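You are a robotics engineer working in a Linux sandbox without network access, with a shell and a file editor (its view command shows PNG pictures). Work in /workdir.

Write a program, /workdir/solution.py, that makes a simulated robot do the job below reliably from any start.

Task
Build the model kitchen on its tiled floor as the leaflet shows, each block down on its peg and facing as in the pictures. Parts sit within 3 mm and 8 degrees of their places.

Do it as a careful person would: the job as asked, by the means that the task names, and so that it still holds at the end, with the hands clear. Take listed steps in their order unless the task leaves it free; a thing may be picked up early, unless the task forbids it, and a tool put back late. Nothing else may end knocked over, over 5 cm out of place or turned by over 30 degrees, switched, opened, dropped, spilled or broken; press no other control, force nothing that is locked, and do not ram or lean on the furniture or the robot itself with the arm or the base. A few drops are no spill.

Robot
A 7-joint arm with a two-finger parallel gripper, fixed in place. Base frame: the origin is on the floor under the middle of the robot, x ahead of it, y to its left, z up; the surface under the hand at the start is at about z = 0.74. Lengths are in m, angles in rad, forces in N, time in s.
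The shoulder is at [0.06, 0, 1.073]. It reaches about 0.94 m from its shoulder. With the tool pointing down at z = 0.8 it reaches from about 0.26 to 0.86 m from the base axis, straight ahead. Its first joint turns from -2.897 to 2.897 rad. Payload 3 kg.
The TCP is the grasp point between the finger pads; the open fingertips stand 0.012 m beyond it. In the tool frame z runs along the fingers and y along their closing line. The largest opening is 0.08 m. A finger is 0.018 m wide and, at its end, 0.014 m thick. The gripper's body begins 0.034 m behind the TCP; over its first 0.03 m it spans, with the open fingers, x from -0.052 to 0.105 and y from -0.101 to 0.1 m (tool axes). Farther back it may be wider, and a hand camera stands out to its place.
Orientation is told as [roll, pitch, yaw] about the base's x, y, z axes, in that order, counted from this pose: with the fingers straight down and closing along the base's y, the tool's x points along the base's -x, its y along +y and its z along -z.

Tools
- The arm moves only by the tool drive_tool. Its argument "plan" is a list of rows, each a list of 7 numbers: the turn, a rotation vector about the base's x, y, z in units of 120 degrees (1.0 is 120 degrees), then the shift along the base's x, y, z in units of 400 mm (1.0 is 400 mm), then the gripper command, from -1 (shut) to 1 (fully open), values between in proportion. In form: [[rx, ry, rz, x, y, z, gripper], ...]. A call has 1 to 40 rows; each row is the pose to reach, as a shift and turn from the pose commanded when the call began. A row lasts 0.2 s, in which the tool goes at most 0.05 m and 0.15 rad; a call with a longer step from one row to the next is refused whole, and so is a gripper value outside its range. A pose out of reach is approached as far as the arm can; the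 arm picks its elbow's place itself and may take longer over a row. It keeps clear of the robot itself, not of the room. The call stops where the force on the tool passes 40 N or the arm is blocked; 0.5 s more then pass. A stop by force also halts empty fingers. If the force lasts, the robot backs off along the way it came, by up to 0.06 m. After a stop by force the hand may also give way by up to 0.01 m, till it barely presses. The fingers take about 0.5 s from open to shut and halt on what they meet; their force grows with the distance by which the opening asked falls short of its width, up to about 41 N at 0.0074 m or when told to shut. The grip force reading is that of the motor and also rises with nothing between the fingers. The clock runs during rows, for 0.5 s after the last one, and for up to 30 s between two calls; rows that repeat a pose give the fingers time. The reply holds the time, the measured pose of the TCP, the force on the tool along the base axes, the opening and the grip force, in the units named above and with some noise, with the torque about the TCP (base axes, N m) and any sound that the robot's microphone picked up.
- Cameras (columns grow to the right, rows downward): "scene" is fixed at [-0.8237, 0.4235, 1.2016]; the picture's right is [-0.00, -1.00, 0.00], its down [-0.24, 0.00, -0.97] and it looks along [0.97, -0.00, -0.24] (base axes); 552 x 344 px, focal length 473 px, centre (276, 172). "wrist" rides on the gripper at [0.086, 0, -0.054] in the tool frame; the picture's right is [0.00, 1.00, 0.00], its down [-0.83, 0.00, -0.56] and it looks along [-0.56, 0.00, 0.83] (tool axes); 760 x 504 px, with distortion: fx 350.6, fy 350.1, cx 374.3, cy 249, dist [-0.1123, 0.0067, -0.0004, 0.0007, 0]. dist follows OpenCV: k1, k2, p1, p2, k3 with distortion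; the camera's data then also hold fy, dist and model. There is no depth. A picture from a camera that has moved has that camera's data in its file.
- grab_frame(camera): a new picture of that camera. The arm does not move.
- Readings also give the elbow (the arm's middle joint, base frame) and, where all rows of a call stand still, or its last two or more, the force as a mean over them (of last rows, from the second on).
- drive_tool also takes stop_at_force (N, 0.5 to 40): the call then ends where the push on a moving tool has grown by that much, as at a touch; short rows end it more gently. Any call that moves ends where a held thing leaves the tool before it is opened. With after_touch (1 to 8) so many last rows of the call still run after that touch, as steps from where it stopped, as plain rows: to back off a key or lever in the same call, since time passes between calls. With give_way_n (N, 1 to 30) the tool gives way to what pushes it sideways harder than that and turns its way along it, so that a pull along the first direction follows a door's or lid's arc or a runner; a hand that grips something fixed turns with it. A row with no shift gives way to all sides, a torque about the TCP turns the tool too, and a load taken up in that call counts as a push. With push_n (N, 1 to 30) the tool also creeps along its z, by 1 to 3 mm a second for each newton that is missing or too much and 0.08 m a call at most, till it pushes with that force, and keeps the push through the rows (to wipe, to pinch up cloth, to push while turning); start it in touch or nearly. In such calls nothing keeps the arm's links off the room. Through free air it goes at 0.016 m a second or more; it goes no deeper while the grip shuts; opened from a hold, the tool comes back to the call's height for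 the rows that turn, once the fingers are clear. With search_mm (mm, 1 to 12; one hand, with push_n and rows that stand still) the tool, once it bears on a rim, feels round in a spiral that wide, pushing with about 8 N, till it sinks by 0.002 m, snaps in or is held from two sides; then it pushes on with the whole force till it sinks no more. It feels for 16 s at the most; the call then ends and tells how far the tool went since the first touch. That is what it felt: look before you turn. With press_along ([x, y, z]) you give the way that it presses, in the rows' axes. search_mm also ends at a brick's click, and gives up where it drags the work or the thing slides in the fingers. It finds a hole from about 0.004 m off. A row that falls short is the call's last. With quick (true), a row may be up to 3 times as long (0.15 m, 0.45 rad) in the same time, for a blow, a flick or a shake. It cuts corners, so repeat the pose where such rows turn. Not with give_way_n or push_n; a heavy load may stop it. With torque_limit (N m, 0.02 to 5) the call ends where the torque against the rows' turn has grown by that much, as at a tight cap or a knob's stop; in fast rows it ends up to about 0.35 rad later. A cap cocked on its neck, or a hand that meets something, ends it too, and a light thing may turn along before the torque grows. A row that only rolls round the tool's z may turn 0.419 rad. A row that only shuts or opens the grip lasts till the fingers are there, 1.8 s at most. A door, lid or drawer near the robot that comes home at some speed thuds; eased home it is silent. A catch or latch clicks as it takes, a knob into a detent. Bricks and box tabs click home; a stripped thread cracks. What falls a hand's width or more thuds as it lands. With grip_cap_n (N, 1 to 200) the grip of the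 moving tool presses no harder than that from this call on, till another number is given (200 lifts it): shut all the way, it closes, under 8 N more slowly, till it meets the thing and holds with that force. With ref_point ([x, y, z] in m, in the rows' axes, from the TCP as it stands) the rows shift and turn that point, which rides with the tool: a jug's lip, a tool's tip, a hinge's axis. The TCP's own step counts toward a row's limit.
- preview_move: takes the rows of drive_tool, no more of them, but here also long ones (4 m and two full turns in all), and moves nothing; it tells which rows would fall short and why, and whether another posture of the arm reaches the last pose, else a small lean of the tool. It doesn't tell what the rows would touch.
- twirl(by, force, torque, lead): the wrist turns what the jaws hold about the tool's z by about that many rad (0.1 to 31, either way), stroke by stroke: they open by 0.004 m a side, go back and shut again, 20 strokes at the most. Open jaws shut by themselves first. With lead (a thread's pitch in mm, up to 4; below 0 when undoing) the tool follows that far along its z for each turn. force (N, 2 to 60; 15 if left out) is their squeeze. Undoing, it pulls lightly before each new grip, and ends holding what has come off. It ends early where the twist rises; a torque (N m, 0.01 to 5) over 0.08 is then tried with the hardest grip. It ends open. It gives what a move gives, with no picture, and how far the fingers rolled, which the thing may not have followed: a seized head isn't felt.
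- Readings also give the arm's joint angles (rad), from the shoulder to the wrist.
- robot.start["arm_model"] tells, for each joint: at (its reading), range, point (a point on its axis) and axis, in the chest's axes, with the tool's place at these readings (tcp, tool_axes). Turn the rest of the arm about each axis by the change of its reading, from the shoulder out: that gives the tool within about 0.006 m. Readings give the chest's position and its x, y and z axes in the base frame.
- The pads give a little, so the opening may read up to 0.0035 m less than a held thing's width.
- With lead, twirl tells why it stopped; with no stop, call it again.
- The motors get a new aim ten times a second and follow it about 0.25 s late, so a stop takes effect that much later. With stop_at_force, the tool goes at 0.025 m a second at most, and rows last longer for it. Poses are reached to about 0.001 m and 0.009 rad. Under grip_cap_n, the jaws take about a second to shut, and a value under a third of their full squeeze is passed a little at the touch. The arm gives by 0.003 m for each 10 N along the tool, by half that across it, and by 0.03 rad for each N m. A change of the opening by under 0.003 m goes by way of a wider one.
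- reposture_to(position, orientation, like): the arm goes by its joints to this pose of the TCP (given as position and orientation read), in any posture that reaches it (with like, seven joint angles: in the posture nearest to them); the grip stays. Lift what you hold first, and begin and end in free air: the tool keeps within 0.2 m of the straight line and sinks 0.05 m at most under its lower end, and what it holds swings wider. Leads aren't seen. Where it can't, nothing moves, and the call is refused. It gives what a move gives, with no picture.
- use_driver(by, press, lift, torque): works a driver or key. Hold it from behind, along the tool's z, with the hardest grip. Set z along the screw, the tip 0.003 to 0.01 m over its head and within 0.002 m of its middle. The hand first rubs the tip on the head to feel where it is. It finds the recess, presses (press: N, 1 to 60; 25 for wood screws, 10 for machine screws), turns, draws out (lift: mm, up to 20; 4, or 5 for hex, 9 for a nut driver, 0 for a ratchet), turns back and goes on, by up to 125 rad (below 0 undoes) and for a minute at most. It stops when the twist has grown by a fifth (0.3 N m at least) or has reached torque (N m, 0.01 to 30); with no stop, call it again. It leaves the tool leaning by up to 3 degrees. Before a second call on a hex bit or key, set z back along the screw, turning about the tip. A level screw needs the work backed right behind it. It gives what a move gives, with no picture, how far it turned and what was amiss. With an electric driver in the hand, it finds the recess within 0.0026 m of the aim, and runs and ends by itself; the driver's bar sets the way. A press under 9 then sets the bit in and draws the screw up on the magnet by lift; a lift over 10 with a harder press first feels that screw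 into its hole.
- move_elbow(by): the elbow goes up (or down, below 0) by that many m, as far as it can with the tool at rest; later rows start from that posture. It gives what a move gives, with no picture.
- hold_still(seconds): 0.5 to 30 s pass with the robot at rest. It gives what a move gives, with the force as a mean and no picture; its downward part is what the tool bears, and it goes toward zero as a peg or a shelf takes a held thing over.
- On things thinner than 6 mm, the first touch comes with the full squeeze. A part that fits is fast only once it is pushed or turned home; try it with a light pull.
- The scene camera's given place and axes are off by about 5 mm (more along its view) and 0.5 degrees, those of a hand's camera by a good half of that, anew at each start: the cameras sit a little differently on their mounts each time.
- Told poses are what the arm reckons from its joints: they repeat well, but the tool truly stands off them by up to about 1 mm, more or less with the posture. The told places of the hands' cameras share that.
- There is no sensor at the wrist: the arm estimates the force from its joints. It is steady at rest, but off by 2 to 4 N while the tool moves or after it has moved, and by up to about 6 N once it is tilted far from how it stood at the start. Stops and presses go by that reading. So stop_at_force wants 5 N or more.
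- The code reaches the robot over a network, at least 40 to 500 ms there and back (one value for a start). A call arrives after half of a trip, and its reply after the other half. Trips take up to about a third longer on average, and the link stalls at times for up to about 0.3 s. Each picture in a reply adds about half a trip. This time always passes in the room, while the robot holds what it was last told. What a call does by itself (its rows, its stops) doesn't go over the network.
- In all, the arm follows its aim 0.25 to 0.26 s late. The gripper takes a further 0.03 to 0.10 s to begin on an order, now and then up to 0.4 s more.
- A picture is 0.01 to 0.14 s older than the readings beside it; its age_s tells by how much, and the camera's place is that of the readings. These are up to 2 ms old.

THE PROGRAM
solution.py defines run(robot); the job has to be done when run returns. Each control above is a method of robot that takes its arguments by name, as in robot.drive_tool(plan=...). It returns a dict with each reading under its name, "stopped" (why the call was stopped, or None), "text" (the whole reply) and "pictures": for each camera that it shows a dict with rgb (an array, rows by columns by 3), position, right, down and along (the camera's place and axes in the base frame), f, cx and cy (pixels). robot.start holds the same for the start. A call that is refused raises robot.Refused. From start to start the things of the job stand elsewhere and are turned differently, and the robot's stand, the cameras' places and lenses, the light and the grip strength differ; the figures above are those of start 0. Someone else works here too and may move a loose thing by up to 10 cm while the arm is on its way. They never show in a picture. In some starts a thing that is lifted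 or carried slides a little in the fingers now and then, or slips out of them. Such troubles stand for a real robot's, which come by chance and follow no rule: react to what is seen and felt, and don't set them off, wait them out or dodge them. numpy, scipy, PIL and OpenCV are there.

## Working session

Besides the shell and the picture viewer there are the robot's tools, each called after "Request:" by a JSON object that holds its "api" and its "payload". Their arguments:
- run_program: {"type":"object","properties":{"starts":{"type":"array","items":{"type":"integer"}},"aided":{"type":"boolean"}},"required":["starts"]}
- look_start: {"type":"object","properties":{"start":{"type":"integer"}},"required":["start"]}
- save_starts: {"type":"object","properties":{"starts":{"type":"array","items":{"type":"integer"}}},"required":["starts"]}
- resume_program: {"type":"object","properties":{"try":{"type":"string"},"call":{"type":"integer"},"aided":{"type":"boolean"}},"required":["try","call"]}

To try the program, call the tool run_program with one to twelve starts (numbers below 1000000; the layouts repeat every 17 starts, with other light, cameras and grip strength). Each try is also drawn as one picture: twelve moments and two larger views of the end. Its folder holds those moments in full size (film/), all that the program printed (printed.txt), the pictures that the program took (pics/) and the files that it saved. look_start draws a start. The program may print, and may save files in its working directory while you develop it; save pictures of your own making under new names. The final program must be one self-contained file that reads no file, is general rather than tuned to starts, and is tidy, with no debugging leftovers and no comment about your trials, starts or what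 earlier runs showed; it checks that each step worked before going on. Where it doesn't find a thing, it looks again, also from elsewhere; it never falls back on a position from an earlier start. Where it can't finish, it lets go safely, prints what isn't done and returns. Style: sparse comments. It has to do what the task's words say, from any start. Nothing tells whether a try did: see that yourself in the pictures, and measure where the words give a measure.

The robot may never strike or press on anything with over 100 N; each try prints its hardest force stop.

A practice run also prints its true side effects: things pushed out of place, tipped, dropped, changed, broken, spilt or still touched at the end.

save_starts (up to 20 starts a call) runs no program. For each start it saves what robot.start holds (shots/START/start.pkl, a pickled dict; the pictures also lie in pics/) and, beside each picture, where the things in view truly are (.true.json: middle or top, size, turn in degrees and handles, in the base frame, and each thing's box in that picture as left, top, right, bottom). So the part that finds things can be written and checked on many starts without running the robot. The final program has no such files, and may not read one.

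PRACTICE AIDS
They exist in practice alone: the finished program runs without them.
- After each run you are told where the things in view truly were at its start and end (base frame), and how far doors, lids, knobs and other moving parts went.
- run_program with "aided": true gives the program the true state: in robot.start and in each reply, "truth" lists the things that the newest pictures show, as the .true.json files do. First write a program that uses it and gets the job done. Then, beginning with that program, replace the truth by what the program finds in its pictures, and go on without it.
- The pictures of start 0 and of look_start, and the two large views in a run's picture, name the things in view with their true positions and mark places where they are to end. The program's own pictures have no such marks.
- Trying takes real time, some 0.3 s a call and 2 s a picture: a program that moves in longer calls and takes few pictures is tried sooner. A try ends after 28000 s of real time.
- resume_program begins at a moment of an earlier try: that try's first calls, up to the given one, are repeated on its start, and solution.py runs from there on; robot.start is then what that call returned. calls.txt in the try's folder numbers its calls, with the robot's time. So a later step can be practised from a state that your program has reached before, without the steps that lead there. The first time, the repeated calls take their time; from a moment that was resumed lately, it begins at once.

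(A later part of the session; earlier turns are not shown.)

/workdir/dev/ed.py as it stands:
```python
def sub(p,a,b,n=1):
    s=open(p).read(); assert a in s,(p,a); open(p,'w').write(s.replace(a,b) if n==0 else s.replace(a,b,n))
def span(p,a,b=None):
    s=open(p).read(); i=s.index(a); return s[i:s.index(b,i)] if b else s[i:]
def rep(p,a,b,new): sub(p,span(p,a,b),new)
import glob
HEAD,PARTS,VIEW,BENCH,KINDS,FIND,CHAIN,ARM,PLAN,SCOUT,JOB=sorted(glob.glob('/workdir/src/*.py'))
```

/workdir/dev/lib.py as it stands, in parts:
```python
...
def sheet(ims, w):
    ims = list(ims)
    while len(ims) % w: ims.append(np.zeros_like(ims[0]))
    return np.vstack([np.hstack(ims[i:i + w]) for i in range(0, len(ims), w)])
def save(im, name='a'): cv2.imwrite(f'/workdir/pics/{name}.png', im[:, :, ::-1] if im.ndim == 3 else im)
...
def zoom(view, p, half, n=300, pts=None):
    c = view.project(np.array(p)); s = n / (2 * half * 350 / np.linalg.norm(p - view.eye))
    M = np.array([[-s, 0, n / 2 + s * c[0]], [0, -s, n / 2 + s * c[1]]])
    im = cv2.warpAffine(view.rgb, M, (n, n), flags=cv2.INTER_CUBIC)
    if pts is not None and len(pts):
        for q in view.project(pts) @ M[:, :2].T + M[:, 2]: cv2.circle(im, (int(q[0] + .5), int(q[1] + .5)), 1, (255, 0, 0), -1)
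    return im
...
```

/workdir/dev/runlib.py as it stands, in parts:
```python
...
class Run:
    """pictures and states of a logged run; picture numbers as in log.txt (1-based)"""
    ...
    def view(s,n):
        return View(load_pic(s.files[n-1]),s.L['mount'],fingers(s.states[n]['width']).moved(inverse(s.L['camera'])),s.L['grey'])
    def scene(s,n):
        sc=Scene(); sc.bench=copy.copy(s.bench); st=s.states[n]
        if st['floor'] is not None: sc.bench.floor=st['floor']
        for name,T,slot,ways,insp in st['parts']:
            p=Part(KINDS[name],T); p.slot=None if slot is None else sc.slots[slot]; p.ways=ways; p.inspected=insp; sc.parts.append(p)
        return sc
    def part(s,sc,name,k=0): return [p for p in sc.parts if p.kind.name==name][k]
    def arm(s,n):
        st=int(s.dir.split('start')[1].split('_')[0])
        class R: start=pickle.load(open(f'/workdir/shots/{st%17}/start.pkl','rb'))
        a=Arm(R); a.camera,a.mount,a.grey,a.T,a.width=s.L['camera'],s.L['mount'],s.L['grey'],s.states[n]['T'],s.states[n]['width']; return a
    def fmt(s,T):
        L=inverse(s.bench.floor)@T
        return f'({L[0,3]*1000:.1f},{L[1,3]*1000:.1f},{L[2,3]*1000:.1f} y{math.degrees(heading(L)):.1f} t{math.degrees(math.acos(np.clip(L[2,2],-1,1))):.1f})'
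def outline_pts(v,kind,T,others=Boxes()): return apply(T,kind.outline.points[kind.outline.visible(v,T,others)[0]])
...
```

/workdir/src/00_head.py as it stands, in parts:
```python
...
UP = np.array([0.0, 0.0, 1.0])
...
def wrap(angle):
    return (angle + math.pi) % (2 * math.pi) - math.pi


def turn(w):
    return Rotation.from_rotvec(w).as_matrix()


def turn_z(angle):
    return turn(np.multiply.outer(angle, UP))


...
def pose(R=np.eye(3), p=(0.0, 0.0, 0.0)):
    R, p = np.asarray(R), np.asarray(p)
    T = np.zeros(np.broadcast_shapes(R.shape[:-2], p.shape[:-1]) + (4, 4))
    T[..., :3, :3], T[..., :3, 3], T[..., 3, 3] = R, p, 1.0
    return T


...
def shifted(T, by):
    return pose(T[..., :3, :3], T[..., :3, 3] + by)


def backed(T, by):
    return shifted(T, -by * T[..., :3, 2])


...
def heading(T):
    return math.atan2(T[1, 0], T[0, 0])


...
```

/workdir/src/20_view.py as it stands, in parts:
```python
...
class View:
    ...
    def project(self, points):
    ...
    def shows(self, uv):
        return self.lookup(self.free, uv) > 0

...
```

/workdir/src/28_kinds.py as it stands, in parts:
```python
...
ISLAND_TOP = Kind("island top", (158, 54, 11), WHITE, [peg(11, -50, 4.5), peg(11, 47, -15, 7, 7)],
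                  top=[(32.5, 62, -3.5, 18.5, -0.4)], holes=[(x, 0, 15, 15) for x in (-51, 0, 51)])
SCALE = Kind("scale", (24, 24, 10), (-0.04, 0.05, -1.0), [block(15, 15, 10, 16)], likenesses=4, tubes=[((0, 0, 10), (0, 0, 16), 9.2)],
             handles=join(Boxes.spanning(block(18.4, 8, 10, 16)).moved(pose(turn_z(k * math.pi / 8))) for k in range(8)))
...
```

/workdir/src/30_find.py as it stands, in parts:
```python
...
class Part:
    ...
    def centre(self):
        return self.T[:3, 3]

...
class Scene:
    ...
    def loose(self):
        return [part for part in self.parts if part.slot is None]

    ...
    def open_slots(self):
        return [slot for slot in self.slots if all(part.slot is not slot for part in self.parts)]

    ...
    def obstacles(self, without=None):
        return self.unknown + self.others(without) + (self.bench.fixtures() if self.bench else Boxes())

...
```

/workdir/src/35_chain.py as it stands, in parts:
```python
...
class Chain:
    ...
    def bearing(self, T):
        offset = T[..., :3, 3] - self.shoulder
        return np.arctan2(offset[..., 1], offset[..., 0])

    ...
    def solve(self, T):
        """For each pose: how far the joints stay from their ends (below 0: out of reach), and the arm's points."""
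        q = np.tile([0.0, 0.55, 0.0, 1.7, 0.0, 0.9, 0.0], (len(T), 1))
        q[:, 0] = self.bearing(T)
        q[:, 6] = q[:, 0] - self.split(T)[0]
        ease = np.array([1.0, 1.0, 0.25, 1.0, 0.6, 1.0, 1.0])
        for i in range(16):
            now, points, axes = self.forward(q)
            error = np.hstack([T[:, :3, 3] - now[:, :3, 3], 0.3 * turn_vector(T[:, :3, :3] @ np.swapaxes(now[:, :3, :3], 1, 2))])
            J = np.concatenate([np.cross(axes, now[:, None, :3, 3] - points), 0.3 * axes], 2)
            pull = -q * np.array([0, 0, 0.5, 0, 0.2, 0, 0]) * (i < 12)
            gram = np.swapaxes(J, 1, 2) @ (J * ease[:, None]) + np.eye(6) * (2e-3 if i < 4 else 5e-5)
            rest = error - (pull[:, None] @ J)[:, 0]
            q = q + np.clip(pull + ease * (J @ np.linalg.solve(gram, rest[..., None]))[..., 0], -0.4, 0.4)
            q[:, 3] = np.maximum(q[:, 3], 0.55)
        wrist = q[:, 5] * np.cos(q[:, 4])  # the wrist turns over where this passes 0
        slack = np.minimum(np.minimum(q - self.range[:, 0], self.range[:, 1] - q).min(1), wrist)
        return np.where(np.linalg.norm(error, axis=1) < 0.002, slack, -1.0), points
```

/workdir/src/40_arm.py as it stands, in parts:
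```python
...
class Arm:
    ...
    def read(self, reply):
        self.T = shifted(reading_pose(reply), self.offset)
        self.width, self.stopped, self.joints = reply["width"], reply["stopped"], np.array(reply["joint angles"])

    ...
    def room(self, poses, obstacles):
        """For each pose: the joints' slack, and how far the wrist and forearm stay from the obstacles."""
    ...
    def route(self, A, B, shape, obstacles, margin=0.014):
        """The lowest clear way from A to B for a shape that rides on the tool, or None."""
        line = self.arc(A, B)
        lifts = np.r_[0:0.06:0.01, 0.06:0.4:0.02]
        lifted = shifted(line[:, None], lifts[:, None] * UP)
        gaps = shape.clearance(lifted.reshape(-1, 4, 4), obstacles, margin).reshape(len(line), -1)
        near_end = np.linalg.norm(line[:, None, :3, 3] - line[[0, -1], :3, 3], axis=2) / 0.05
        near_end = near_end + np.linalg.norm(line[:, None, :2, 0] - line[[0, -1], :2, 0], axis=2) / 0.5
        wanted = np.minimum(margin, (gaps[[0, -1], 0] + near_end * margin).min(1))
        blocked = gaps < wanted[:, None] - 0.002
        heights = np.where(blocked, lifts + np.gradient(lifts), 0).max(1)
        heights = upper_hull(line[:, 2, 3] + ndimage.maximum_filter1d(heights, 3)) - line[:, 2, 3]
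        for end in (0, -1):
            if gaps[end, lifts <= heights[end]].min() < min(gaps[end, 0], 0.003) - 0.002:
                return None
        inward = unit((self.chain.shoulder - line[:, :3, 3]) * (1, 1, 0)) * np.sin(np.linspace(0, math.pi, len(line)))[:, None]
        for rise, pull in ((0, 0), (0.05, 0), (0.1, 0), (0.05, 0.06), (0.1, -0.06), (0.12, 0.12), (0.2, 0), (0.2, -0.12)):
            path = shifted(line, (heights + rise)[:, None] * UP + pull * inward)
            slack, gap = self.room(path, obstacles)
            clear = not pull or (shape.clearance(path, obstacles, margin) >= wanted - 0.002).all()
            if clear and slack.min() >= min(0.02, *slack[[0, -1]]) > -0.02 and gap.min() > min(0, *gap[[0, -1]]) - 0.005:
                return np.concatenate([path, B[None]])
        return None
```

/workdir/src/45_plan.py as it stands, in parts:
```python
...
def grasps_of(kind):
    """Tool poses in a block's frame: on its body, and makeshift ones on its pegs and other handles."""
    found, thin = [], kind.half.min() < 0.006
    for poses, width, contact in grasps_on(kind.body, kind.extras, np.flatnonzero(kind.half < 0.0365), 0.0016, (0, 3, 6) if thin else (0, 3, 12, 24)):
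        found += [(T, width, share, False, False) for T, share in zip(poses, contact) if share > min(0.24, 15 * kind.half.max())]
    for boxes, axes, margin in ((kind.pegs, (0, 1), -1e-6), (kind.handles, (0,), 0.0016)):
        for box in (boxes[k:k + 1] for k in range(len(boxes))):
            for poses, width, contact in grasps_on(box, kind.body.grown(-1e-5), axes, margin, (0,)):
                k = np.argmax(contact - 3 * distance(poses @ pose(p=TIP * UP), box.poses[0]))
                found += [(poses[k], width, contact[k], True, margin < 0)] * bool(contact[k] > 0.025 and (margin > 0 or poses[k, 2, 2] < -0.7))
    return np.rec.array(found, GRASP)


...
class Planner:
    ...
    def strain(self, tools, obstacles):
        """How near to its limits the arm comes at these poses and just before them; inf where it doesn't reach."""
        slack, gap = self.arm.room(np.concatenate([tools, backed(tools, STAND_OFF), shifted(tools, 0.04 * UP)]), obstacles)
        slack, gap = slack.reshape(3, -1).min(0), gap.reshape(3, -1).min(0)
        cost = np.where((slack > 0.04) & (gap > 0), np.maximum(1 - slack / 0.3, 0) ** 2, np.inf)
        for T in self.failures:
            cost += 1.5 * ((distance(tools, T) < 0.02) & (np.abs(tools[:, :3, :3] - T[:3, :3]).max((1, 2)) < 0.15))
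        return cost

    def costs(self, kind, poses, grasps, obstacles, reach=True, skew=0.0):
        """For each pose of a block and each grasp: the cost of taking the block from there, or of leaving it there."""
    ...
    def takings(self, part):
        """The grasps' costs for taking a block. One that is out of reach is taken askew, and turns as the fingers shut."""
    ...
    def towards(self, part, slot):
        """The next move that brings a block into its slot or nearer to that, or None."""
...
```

```bash
cd /workdir; cat > /tmp/e.py <<'E'
exec(open('/workdir/dev/ed.py').read())
sub(CHAIN,'''        wrist = q[:, 5] * np.cos(q[:, 4])  # the wrist turns over where this passes 0
''','''        # Where the tool comes into line with the forearm the wrist turns over, unless it goes straight through.
        wrist = np.maximum(q[:, 5] * np.cos(q[:, 4]), np.where((np.abs(q[:, 4]) < 0.6) & (q[:, 5] > -0.3), 0.045, -1))
''')
sub(ARM,"slack.min() >= min(0.02, *slack[[0, -1]]) > -0.02","slack.min() >= min(0.05, *slack[[0, -1]]) - 0.004 > -0.03")
sub(PLAN,"np.maximum(1 - slack / 0.3, 0) ** 2, np.inf)","np.maximum(1 - slack / 0.3, 0) ** 2 + 3 * (slack < 0.06), np.inf)")
E
python3 /tmp/e.py
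cat > /tmp/a.py <<'E'
exec(open('/workdir/dev/runlib.py').read())
R=Run('014_start1'); sc=R.scene(167); arm=R.arm(167); p=R.part(sc,'scale')
p.T=sc.bench.floor@pose(turn_z(math.radians(-126.8)),(.4315,.172,-.0098))
P=Planner(arm,sc); G=grasps_of(SCALE); ob=sc.obstacles(p)
for tilt in ([0,0,0],[.03,0,0],[0,.03,0],[-.03,0,0],[0,-.03,0]):
    p.T=sc.bench.floor@pose(turn(tilt)@turn_z(math.radians(-126.8)),(.4315,.172,-.0096))
    c=P.takings(p); print(np.isfinite(c).sum(),c.min(),p.skew)
    m=P.towards(p,sc.open_slots()[0]); print(m and (m.cost,R.fmt(m.goal),m.slot))
E
python3 /tmp/a.py; cat dev/plan.py; cat dev/all.sh
```

```text
5 5.286687440166412 0.0
(np.float64(8.942466685860204), '(231.7,50.5,-10.0 y-30.0 t0.0)', None)
6 1.8936159069181953 0.0
(np.float64(5.089930063832842), '(231.7,50.5,-10.0 y-30.0 t0.0)', None)
5 5.300189766371487 0.0
(np.float64(8.955969012065278), '(231.7,50.5,-10.0 y-30.0 t0.0)', None)
4 5.263219900182613 0.0
(np.float64(8.9206792604366), '(231.7,50.5,-10.0 y-30.0 t0.0)', None)
6 5.002685152865654 0.0
(np.float64(8.198999309780302), '(231.7,50.5,-10.0 y-30.0 t0.0)', None)
exec(open('dev/det.py').read().split("if __name__")[0])
def scene_of(s):
    if not os.path.exists(f'/tmp/sc{s}.pkl'):
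        sc,arm=scene_of0(s)
        pickle.dump(({k:(v.poses,v.halves) if isinstance(v,Boxes) else v for k,v in vars(sc.bench).items()},[(p.kind.name,p.T) for p in sc.parts]),open(f'/tmp/sc{s}.pkl','wb'))
    b,parts=pickle.load(open(f'/tmp/sc{s}.pkl','rb')); sc=Scene(); sc.bench=Bench.__new__(Bench)
    for k,v in b.items(): setattr(sc.bench,k,Boxes(*v) if isinstance(v,tuple) else v)
    sc.parts=[Part(KINDS[n],T) for n,T in parts]
    class R: start=pickle.load(open(f'/workdir/shots/{s%17}/start.pkl','rb'))
    return sc,Arm(R)
def scene_of0(s):
    b,V=bench_of(s); sc=Scene(); sc.bench=b
    sc.parts=[Part(KINDS[n],T) for n,T in pickle.load(open(f'/tmp/ori{s}.pkl','rb'))]
    class R: start=pickle.load(open(f'/workdir/shots/{s%17}/start.pkl','rb'))
    for p in sc.parts:
        if p.kind is CUPBOARD:
            p.T=pose(turn_z(heading(p.T)),p.centre) if p.T[2,2]<.9 else p.T
        p.T=refit(p,nearest_views(V,p.centre,5),sc.occluders(p),b)[0]
    return sc,Arm(R)
def desc(sc,m):
    t0=m.part.T@m.grasp.pose; t1=m.goal@m.grasp.pose; f=apply(inverse(sc.bench.floor),m.goal[:3,3])*1000
    return f"{m.part.kind.name[:3]}{'' if m.slot else '>(%d,%d)'%tuple(f[:2])}{'P' if m.grasp.by_peg else 'H' if m.grasp.makeshift else ''}{'SKEW' if m.part.skew else ''}:{m.cost:.1f}/{math.degrees(math.acos(min(1,-t0[2,2]))):.0f}/{math.degrees(math.acos(min(1,-t1[2,2]))):.0f}"
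if __name__=='__main__':
  for s in map(int,sys.argv[1:]):
    sc,arm=scene_of(s); P=Planner(arm,sc); t0=time.time(); o=[]; safe=set()
    for it in range(36):
        if not sc.open_slots(): break
        slot=sc.open_slots()[0]; m=None
        m=P.rescue()
        if m: o.append('!')
        if not m:
            for p in sorted([p for p in sc.loose() if p.kind is slot.kind],key=lambda p:distance(p.T,sc.place(slot))-p.moves):
                m=P.towards(p,slot)
                if m: break
        if not m:
            g=grasps_of(p.kind); o.append(f'STUCK {slot.kind.name} r={np.linalg.norm((p.centre-arm.chain.shoulder)[:2]):.3f} {p.T[2]} {P.costs(p.kind,p.T[None],g,sc.obstacles(p),False).min()} {P.takings(p).min()}'); break
        o.append(desc(sc,m)) if (not m.slot or m.cost>3) else None
        G=m.grasp.pose; obs=sc.obstacles(m.part)
        m.part.T=skewed(m.part.T@G,m.part.skew)@inverse(G); a=backed(m.part.T@G,STAND_OFF)
        if arm.route(arm.T,a,hand(m.grasp.width+.006),sc.obstacles()) is None: o.append('NOROUTE1')
        if arm.route(shifted(m.part.T@G,.03*UP),shifted(m.goal@G,.018*UP),hand(m.grasp.width)+m.part.kind.boxes.moved(inverse(G)),obs) is None: o.append('NOROUTE2')
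        arm.T=backed(m.goal@G,STAND_OFF)
        m.part.T,m.part.slot=(m.goal if m.slot else laid_flat(m.part.kind,m.goal,sc.bench)),m.slot; m.part.moves+=1
    print(s,f'{time.time()-t0:.0f}s',' '.join(o),flush=True)
#!/bin/bash
cd /workdir; (python3 $1 17 19 21 23 25 27 29 31 33 > /tmp/o1 2>&1 &  python3 $1 18 20 22 24 26 28 30 32 >/tmp/o2 2>&1; wait); sort -s -n -k1,1 /tmp/o1 /tmp/o2
```

```bash
cd /workdir; cat > /tmp/e.py <<'E'
exec(open('/workdir/dev/ed.py').read())
sub(PLAN,"min(0.24, 15 * kind.half.max())","min(0.24, 12 * kind.half.max())")
E
python3 /tmp/e.py; ls /tmp/sc*.pkl | wc -l
cat > /tmp/a.py <<'E'
exec(open('/workdir/dev/runlib.py').read())
R=Run('014_start11'); sc=R.scene(107); arm=R.arm(107); p=R.part(sc,'island top')
print(R.fmt(p.T),[(q.kind.name,R.fmt(q.T)) for q in sc.loose()])
print('r',np.linalg.norm((p.centre-arm.chain.shoulder)[:2]),'bearing',math.degrees(wrap(arm.chain.bearing(p.T)-heading(p.T))), p.T)
P=Planner(arm,sc); G=grasps_of(ISLAND_TOP); ob=sc.obstacles(p)
c=P.costs(p.kind,p.T[None],G,ob,False)[0]; ok=np.flatnonzero(np.isfinite(c)); print(len(G),len(ok))
tools=p.T@G.pose[ok]
sl=np.array([arm.room(t,ob) for t in (tools,backed(tools,.06),shifted(tools,.04*UP))])
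for k in np.argsort(-sl[:,0].min(0))[:14]: print(G.width[ok[k]],G.pose[ok[k]][:3,3]*1000,G.pose[ok[k]][:3,2].round(2),G.pose[ok[k]][:3,0].round(1),round(c[ok[k]],1),sl[:,0,k].round(2),sl[:,1,k].round(2))
print(P.takings(p).min())
ims=[]
for n in range(7,20):
    v=R.view(n)
    if v.shows(v.project(p.centre[None]))[0]: ims.append(zoom(v,p.centre,.16,480,outline_pts(v,p.kind,p.T)))
save(sheet(ims[:8],4))
E
python3 /tmp/a.py
```

```text
17
(-304.7,222.1,-14.1 y1.4 t10.8) [('island top', '(-304.7,222.1,-14.1 y1.4 t10.8)'), ('island unit', '(366.8,198.8,10.4 y-116.7 t0.2)'), ('island unit', '(190.8,103.1,10.9 y162.4 t0.1)'), ('scale', '(320.7,-124.0,-10.5 y54.6 t33.8)')]
r 0.8628479509093594 bearing 114.45455136862147 [[ 0.7241  0.6773  0.1305  0.343 ]
 [-0.6897  0.7117  0.1332  0.8149]
 [-0.0027 -0.1865  0.9824  0.7508]
 [ 0.      0.      0.      1.    ]]
3794 62
0.006999999999999999 [ 47.     -17.5     20.8923] [ 0.    0.5  -0.87] [ 0.  -0.9 -0.5] 5.2 [0.31 0.55 0.37] [-0.    0.03  0.02]
0.006999999999999999 [ 47.     -17.5     20.8923] [ 0.    0.5  -0.87] [0.  0.9 0.5] 5.2 [0.3  0.55 0.37] [-0.    0.03  0.02]
0.054 [-72.4167   0.      11.5   ] [ 0.  0. -1.] [1. 0. 0.] 2.2 [-1. -1. -1.] [ 0.2  -0.04 -0.06]
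0.054 [-65.8333   0.      11.5   ] [ 0.  0. -1.] [1. 0. 0.] 1.9 [-1. -1. -1.] [-0.08  0.12 -0.05]
0.054 [-46.0833   0.      11.5   ] [ 0.  0. -1.] [1. 0. 0.] 1.5 [-1. -1. -1.] [-0.02  0.05  0.04]
0.054 [-39.5   0.   11.5] [ 0.  0. -1.] [1. 0. 0.] 1.4 [-1. -1. -1.] [-0.    0.06  0.04]
0.054 [-59.25   0.    11.5 ] [ 0.  0. -1.] [1. 0. 0.] 1.7 [-1. -1. -1.] [ 0.05 -0.01  0.09]
0.054 [-52.6667   0.      11.5   ] [ 0.  0. -1.] [1. 0. 0.] 1.6 [-1. -1. -1.] [ 0.23  0.05 -0.02]
0.054 [-19.75   0.    11.5 ] [ 0.  0. -1.] [1. 0. 0.] 1.1 [-1. -1. -1.] [-0.03  0.08  0.05]
0.054 [-13.1667   0.      11.5   ] [ 0.  0. -1.] [1. 0. 0.] 1.0 [-1. -1. -1.] [-0.08  0.09  0.05]
0.054 [-6.5833  0.     11.5   ] [ 0.  0. -1.] [1. 0. 0.] 0.9 [-1. -1. -1.] [0.06 0.1  0.05]
0.054 [ 0.   0.  11.5] [ 0.  0. -1.] [1. 0. 0.] 0.8 [-1. -1. -1.] [0.14 0.1  0.05]
0.054 [ 6.5833  0.     11.5   ] [ 0.  0. -1.] [1. 0. 0.] 0.9 [-1. -1. -1.] [0.05 0.1  0.05]
0.054 [13.1667  0.     11.5   ] [ 0.  0. -1.] [1. 0. 0.] 1.0 [-1. -1. -1.] [-0.    0.1   0.05]
inf
```

View /workdir/pics/a.png

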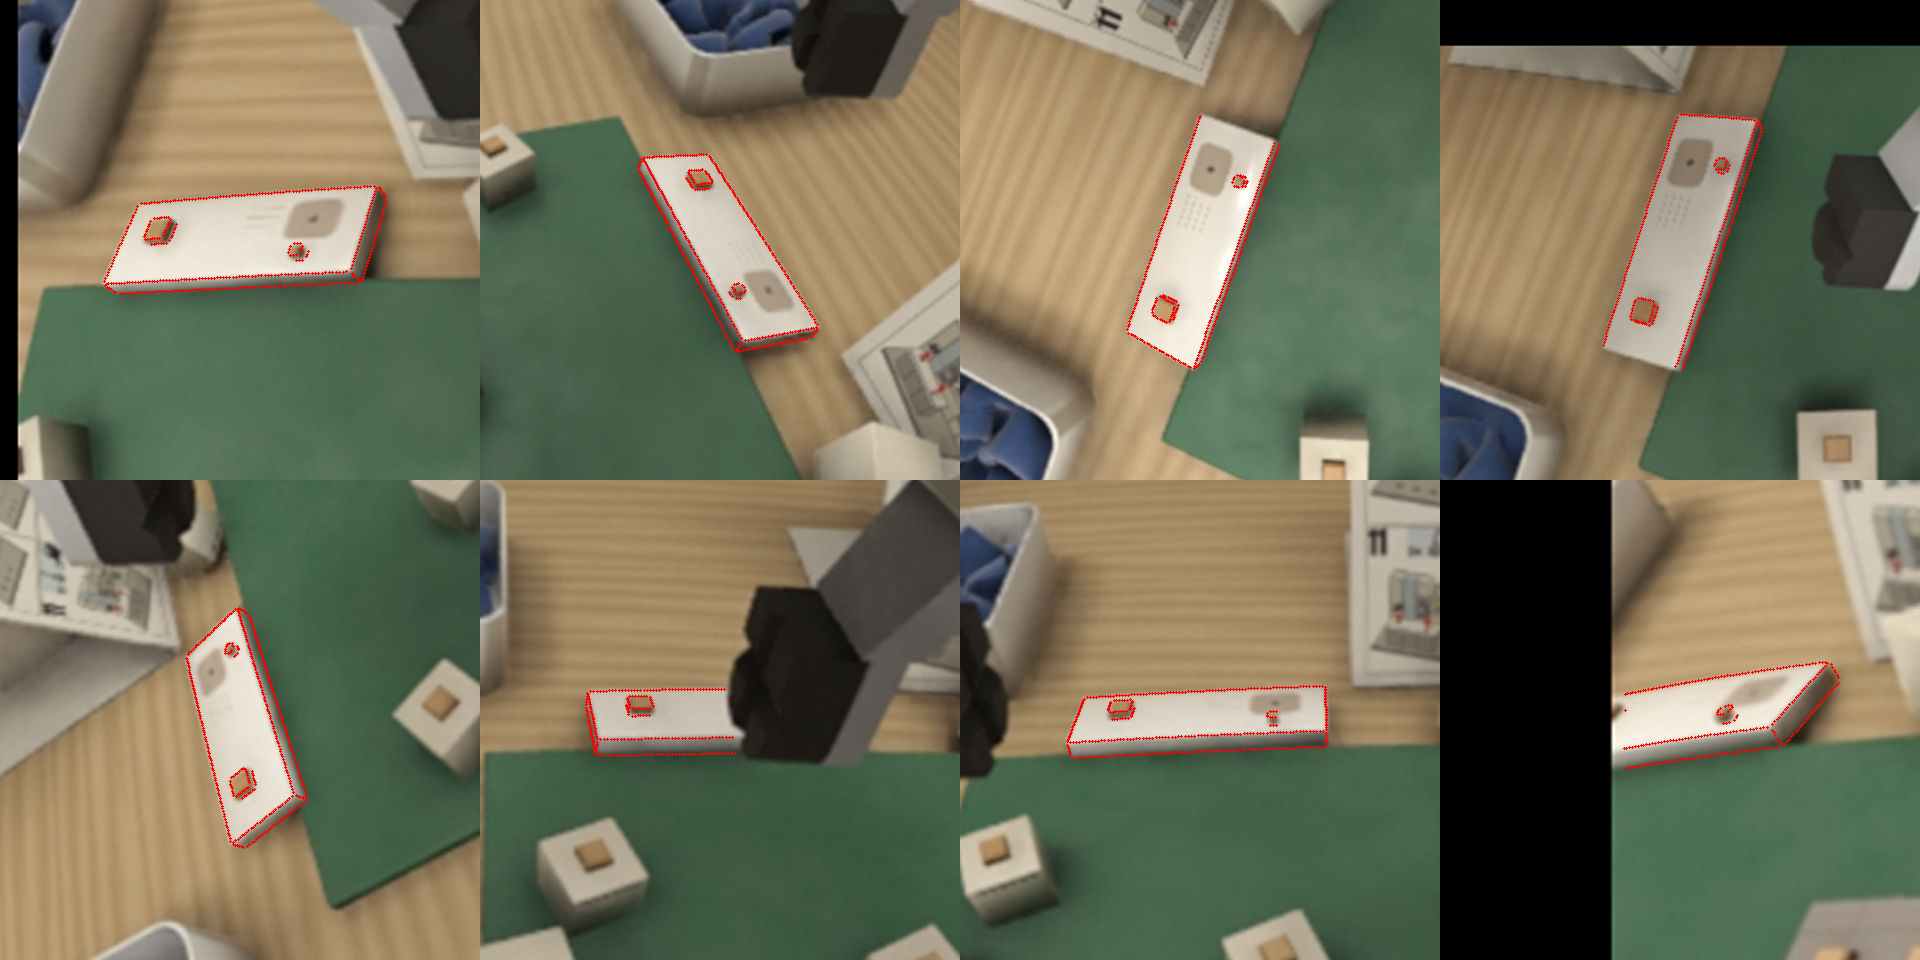

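```bash
cd /workdir; wc -l src/*.py; ls dev runs
```

```text
   171 src/00_head.py
    23 src/10_parts.py
   287 src/20_view.py
   116 src/25_bench.py
   149 src/28_kinds.py
   310 src/30_find.py
    78 src/35_chain.py
   162 src/40_arm.py
   293 src/45_plan.py
   222 src/50_scout.py
   241 src/60_job.py
  2052 total
dev:
all.sh
ba.py
basic.py
build.sh
cam.py
crops.py
det.py
e1.py
e2.py
e3.py
e4.py
e5.py
e6.py
e7.py
ed.py
faces.pkl
faces.py
fake.py
geom.py
hold.py
lib.py
logger.py
marks.py
marks2.py
ori.py
plan.py
runlib.py
small.py
x004.npy
x005.npy
x12.npy

runs:
002_start1
003_start0
004_start12
005_start12
006_start0
006_start1
006_start2
006_start3
006_start4
006_start5
006_start6
006_start7
006_start8
007_start0
007_start12
007_start3
007_start8
008_start0
008_start12
009_start0
010_start0
011_start17
011_start18
011_start19
011_start20
011_start21
011_start22
011_start23
011_start24
011_start25
012_start18
012_start26
012_start27
012_start28
012_start29
012_start30
012_start31
012_start32
012_start33
013_start0
013_start5
014_start1
014_start10
014_start11
014_start2
014_start3
014_start4
```

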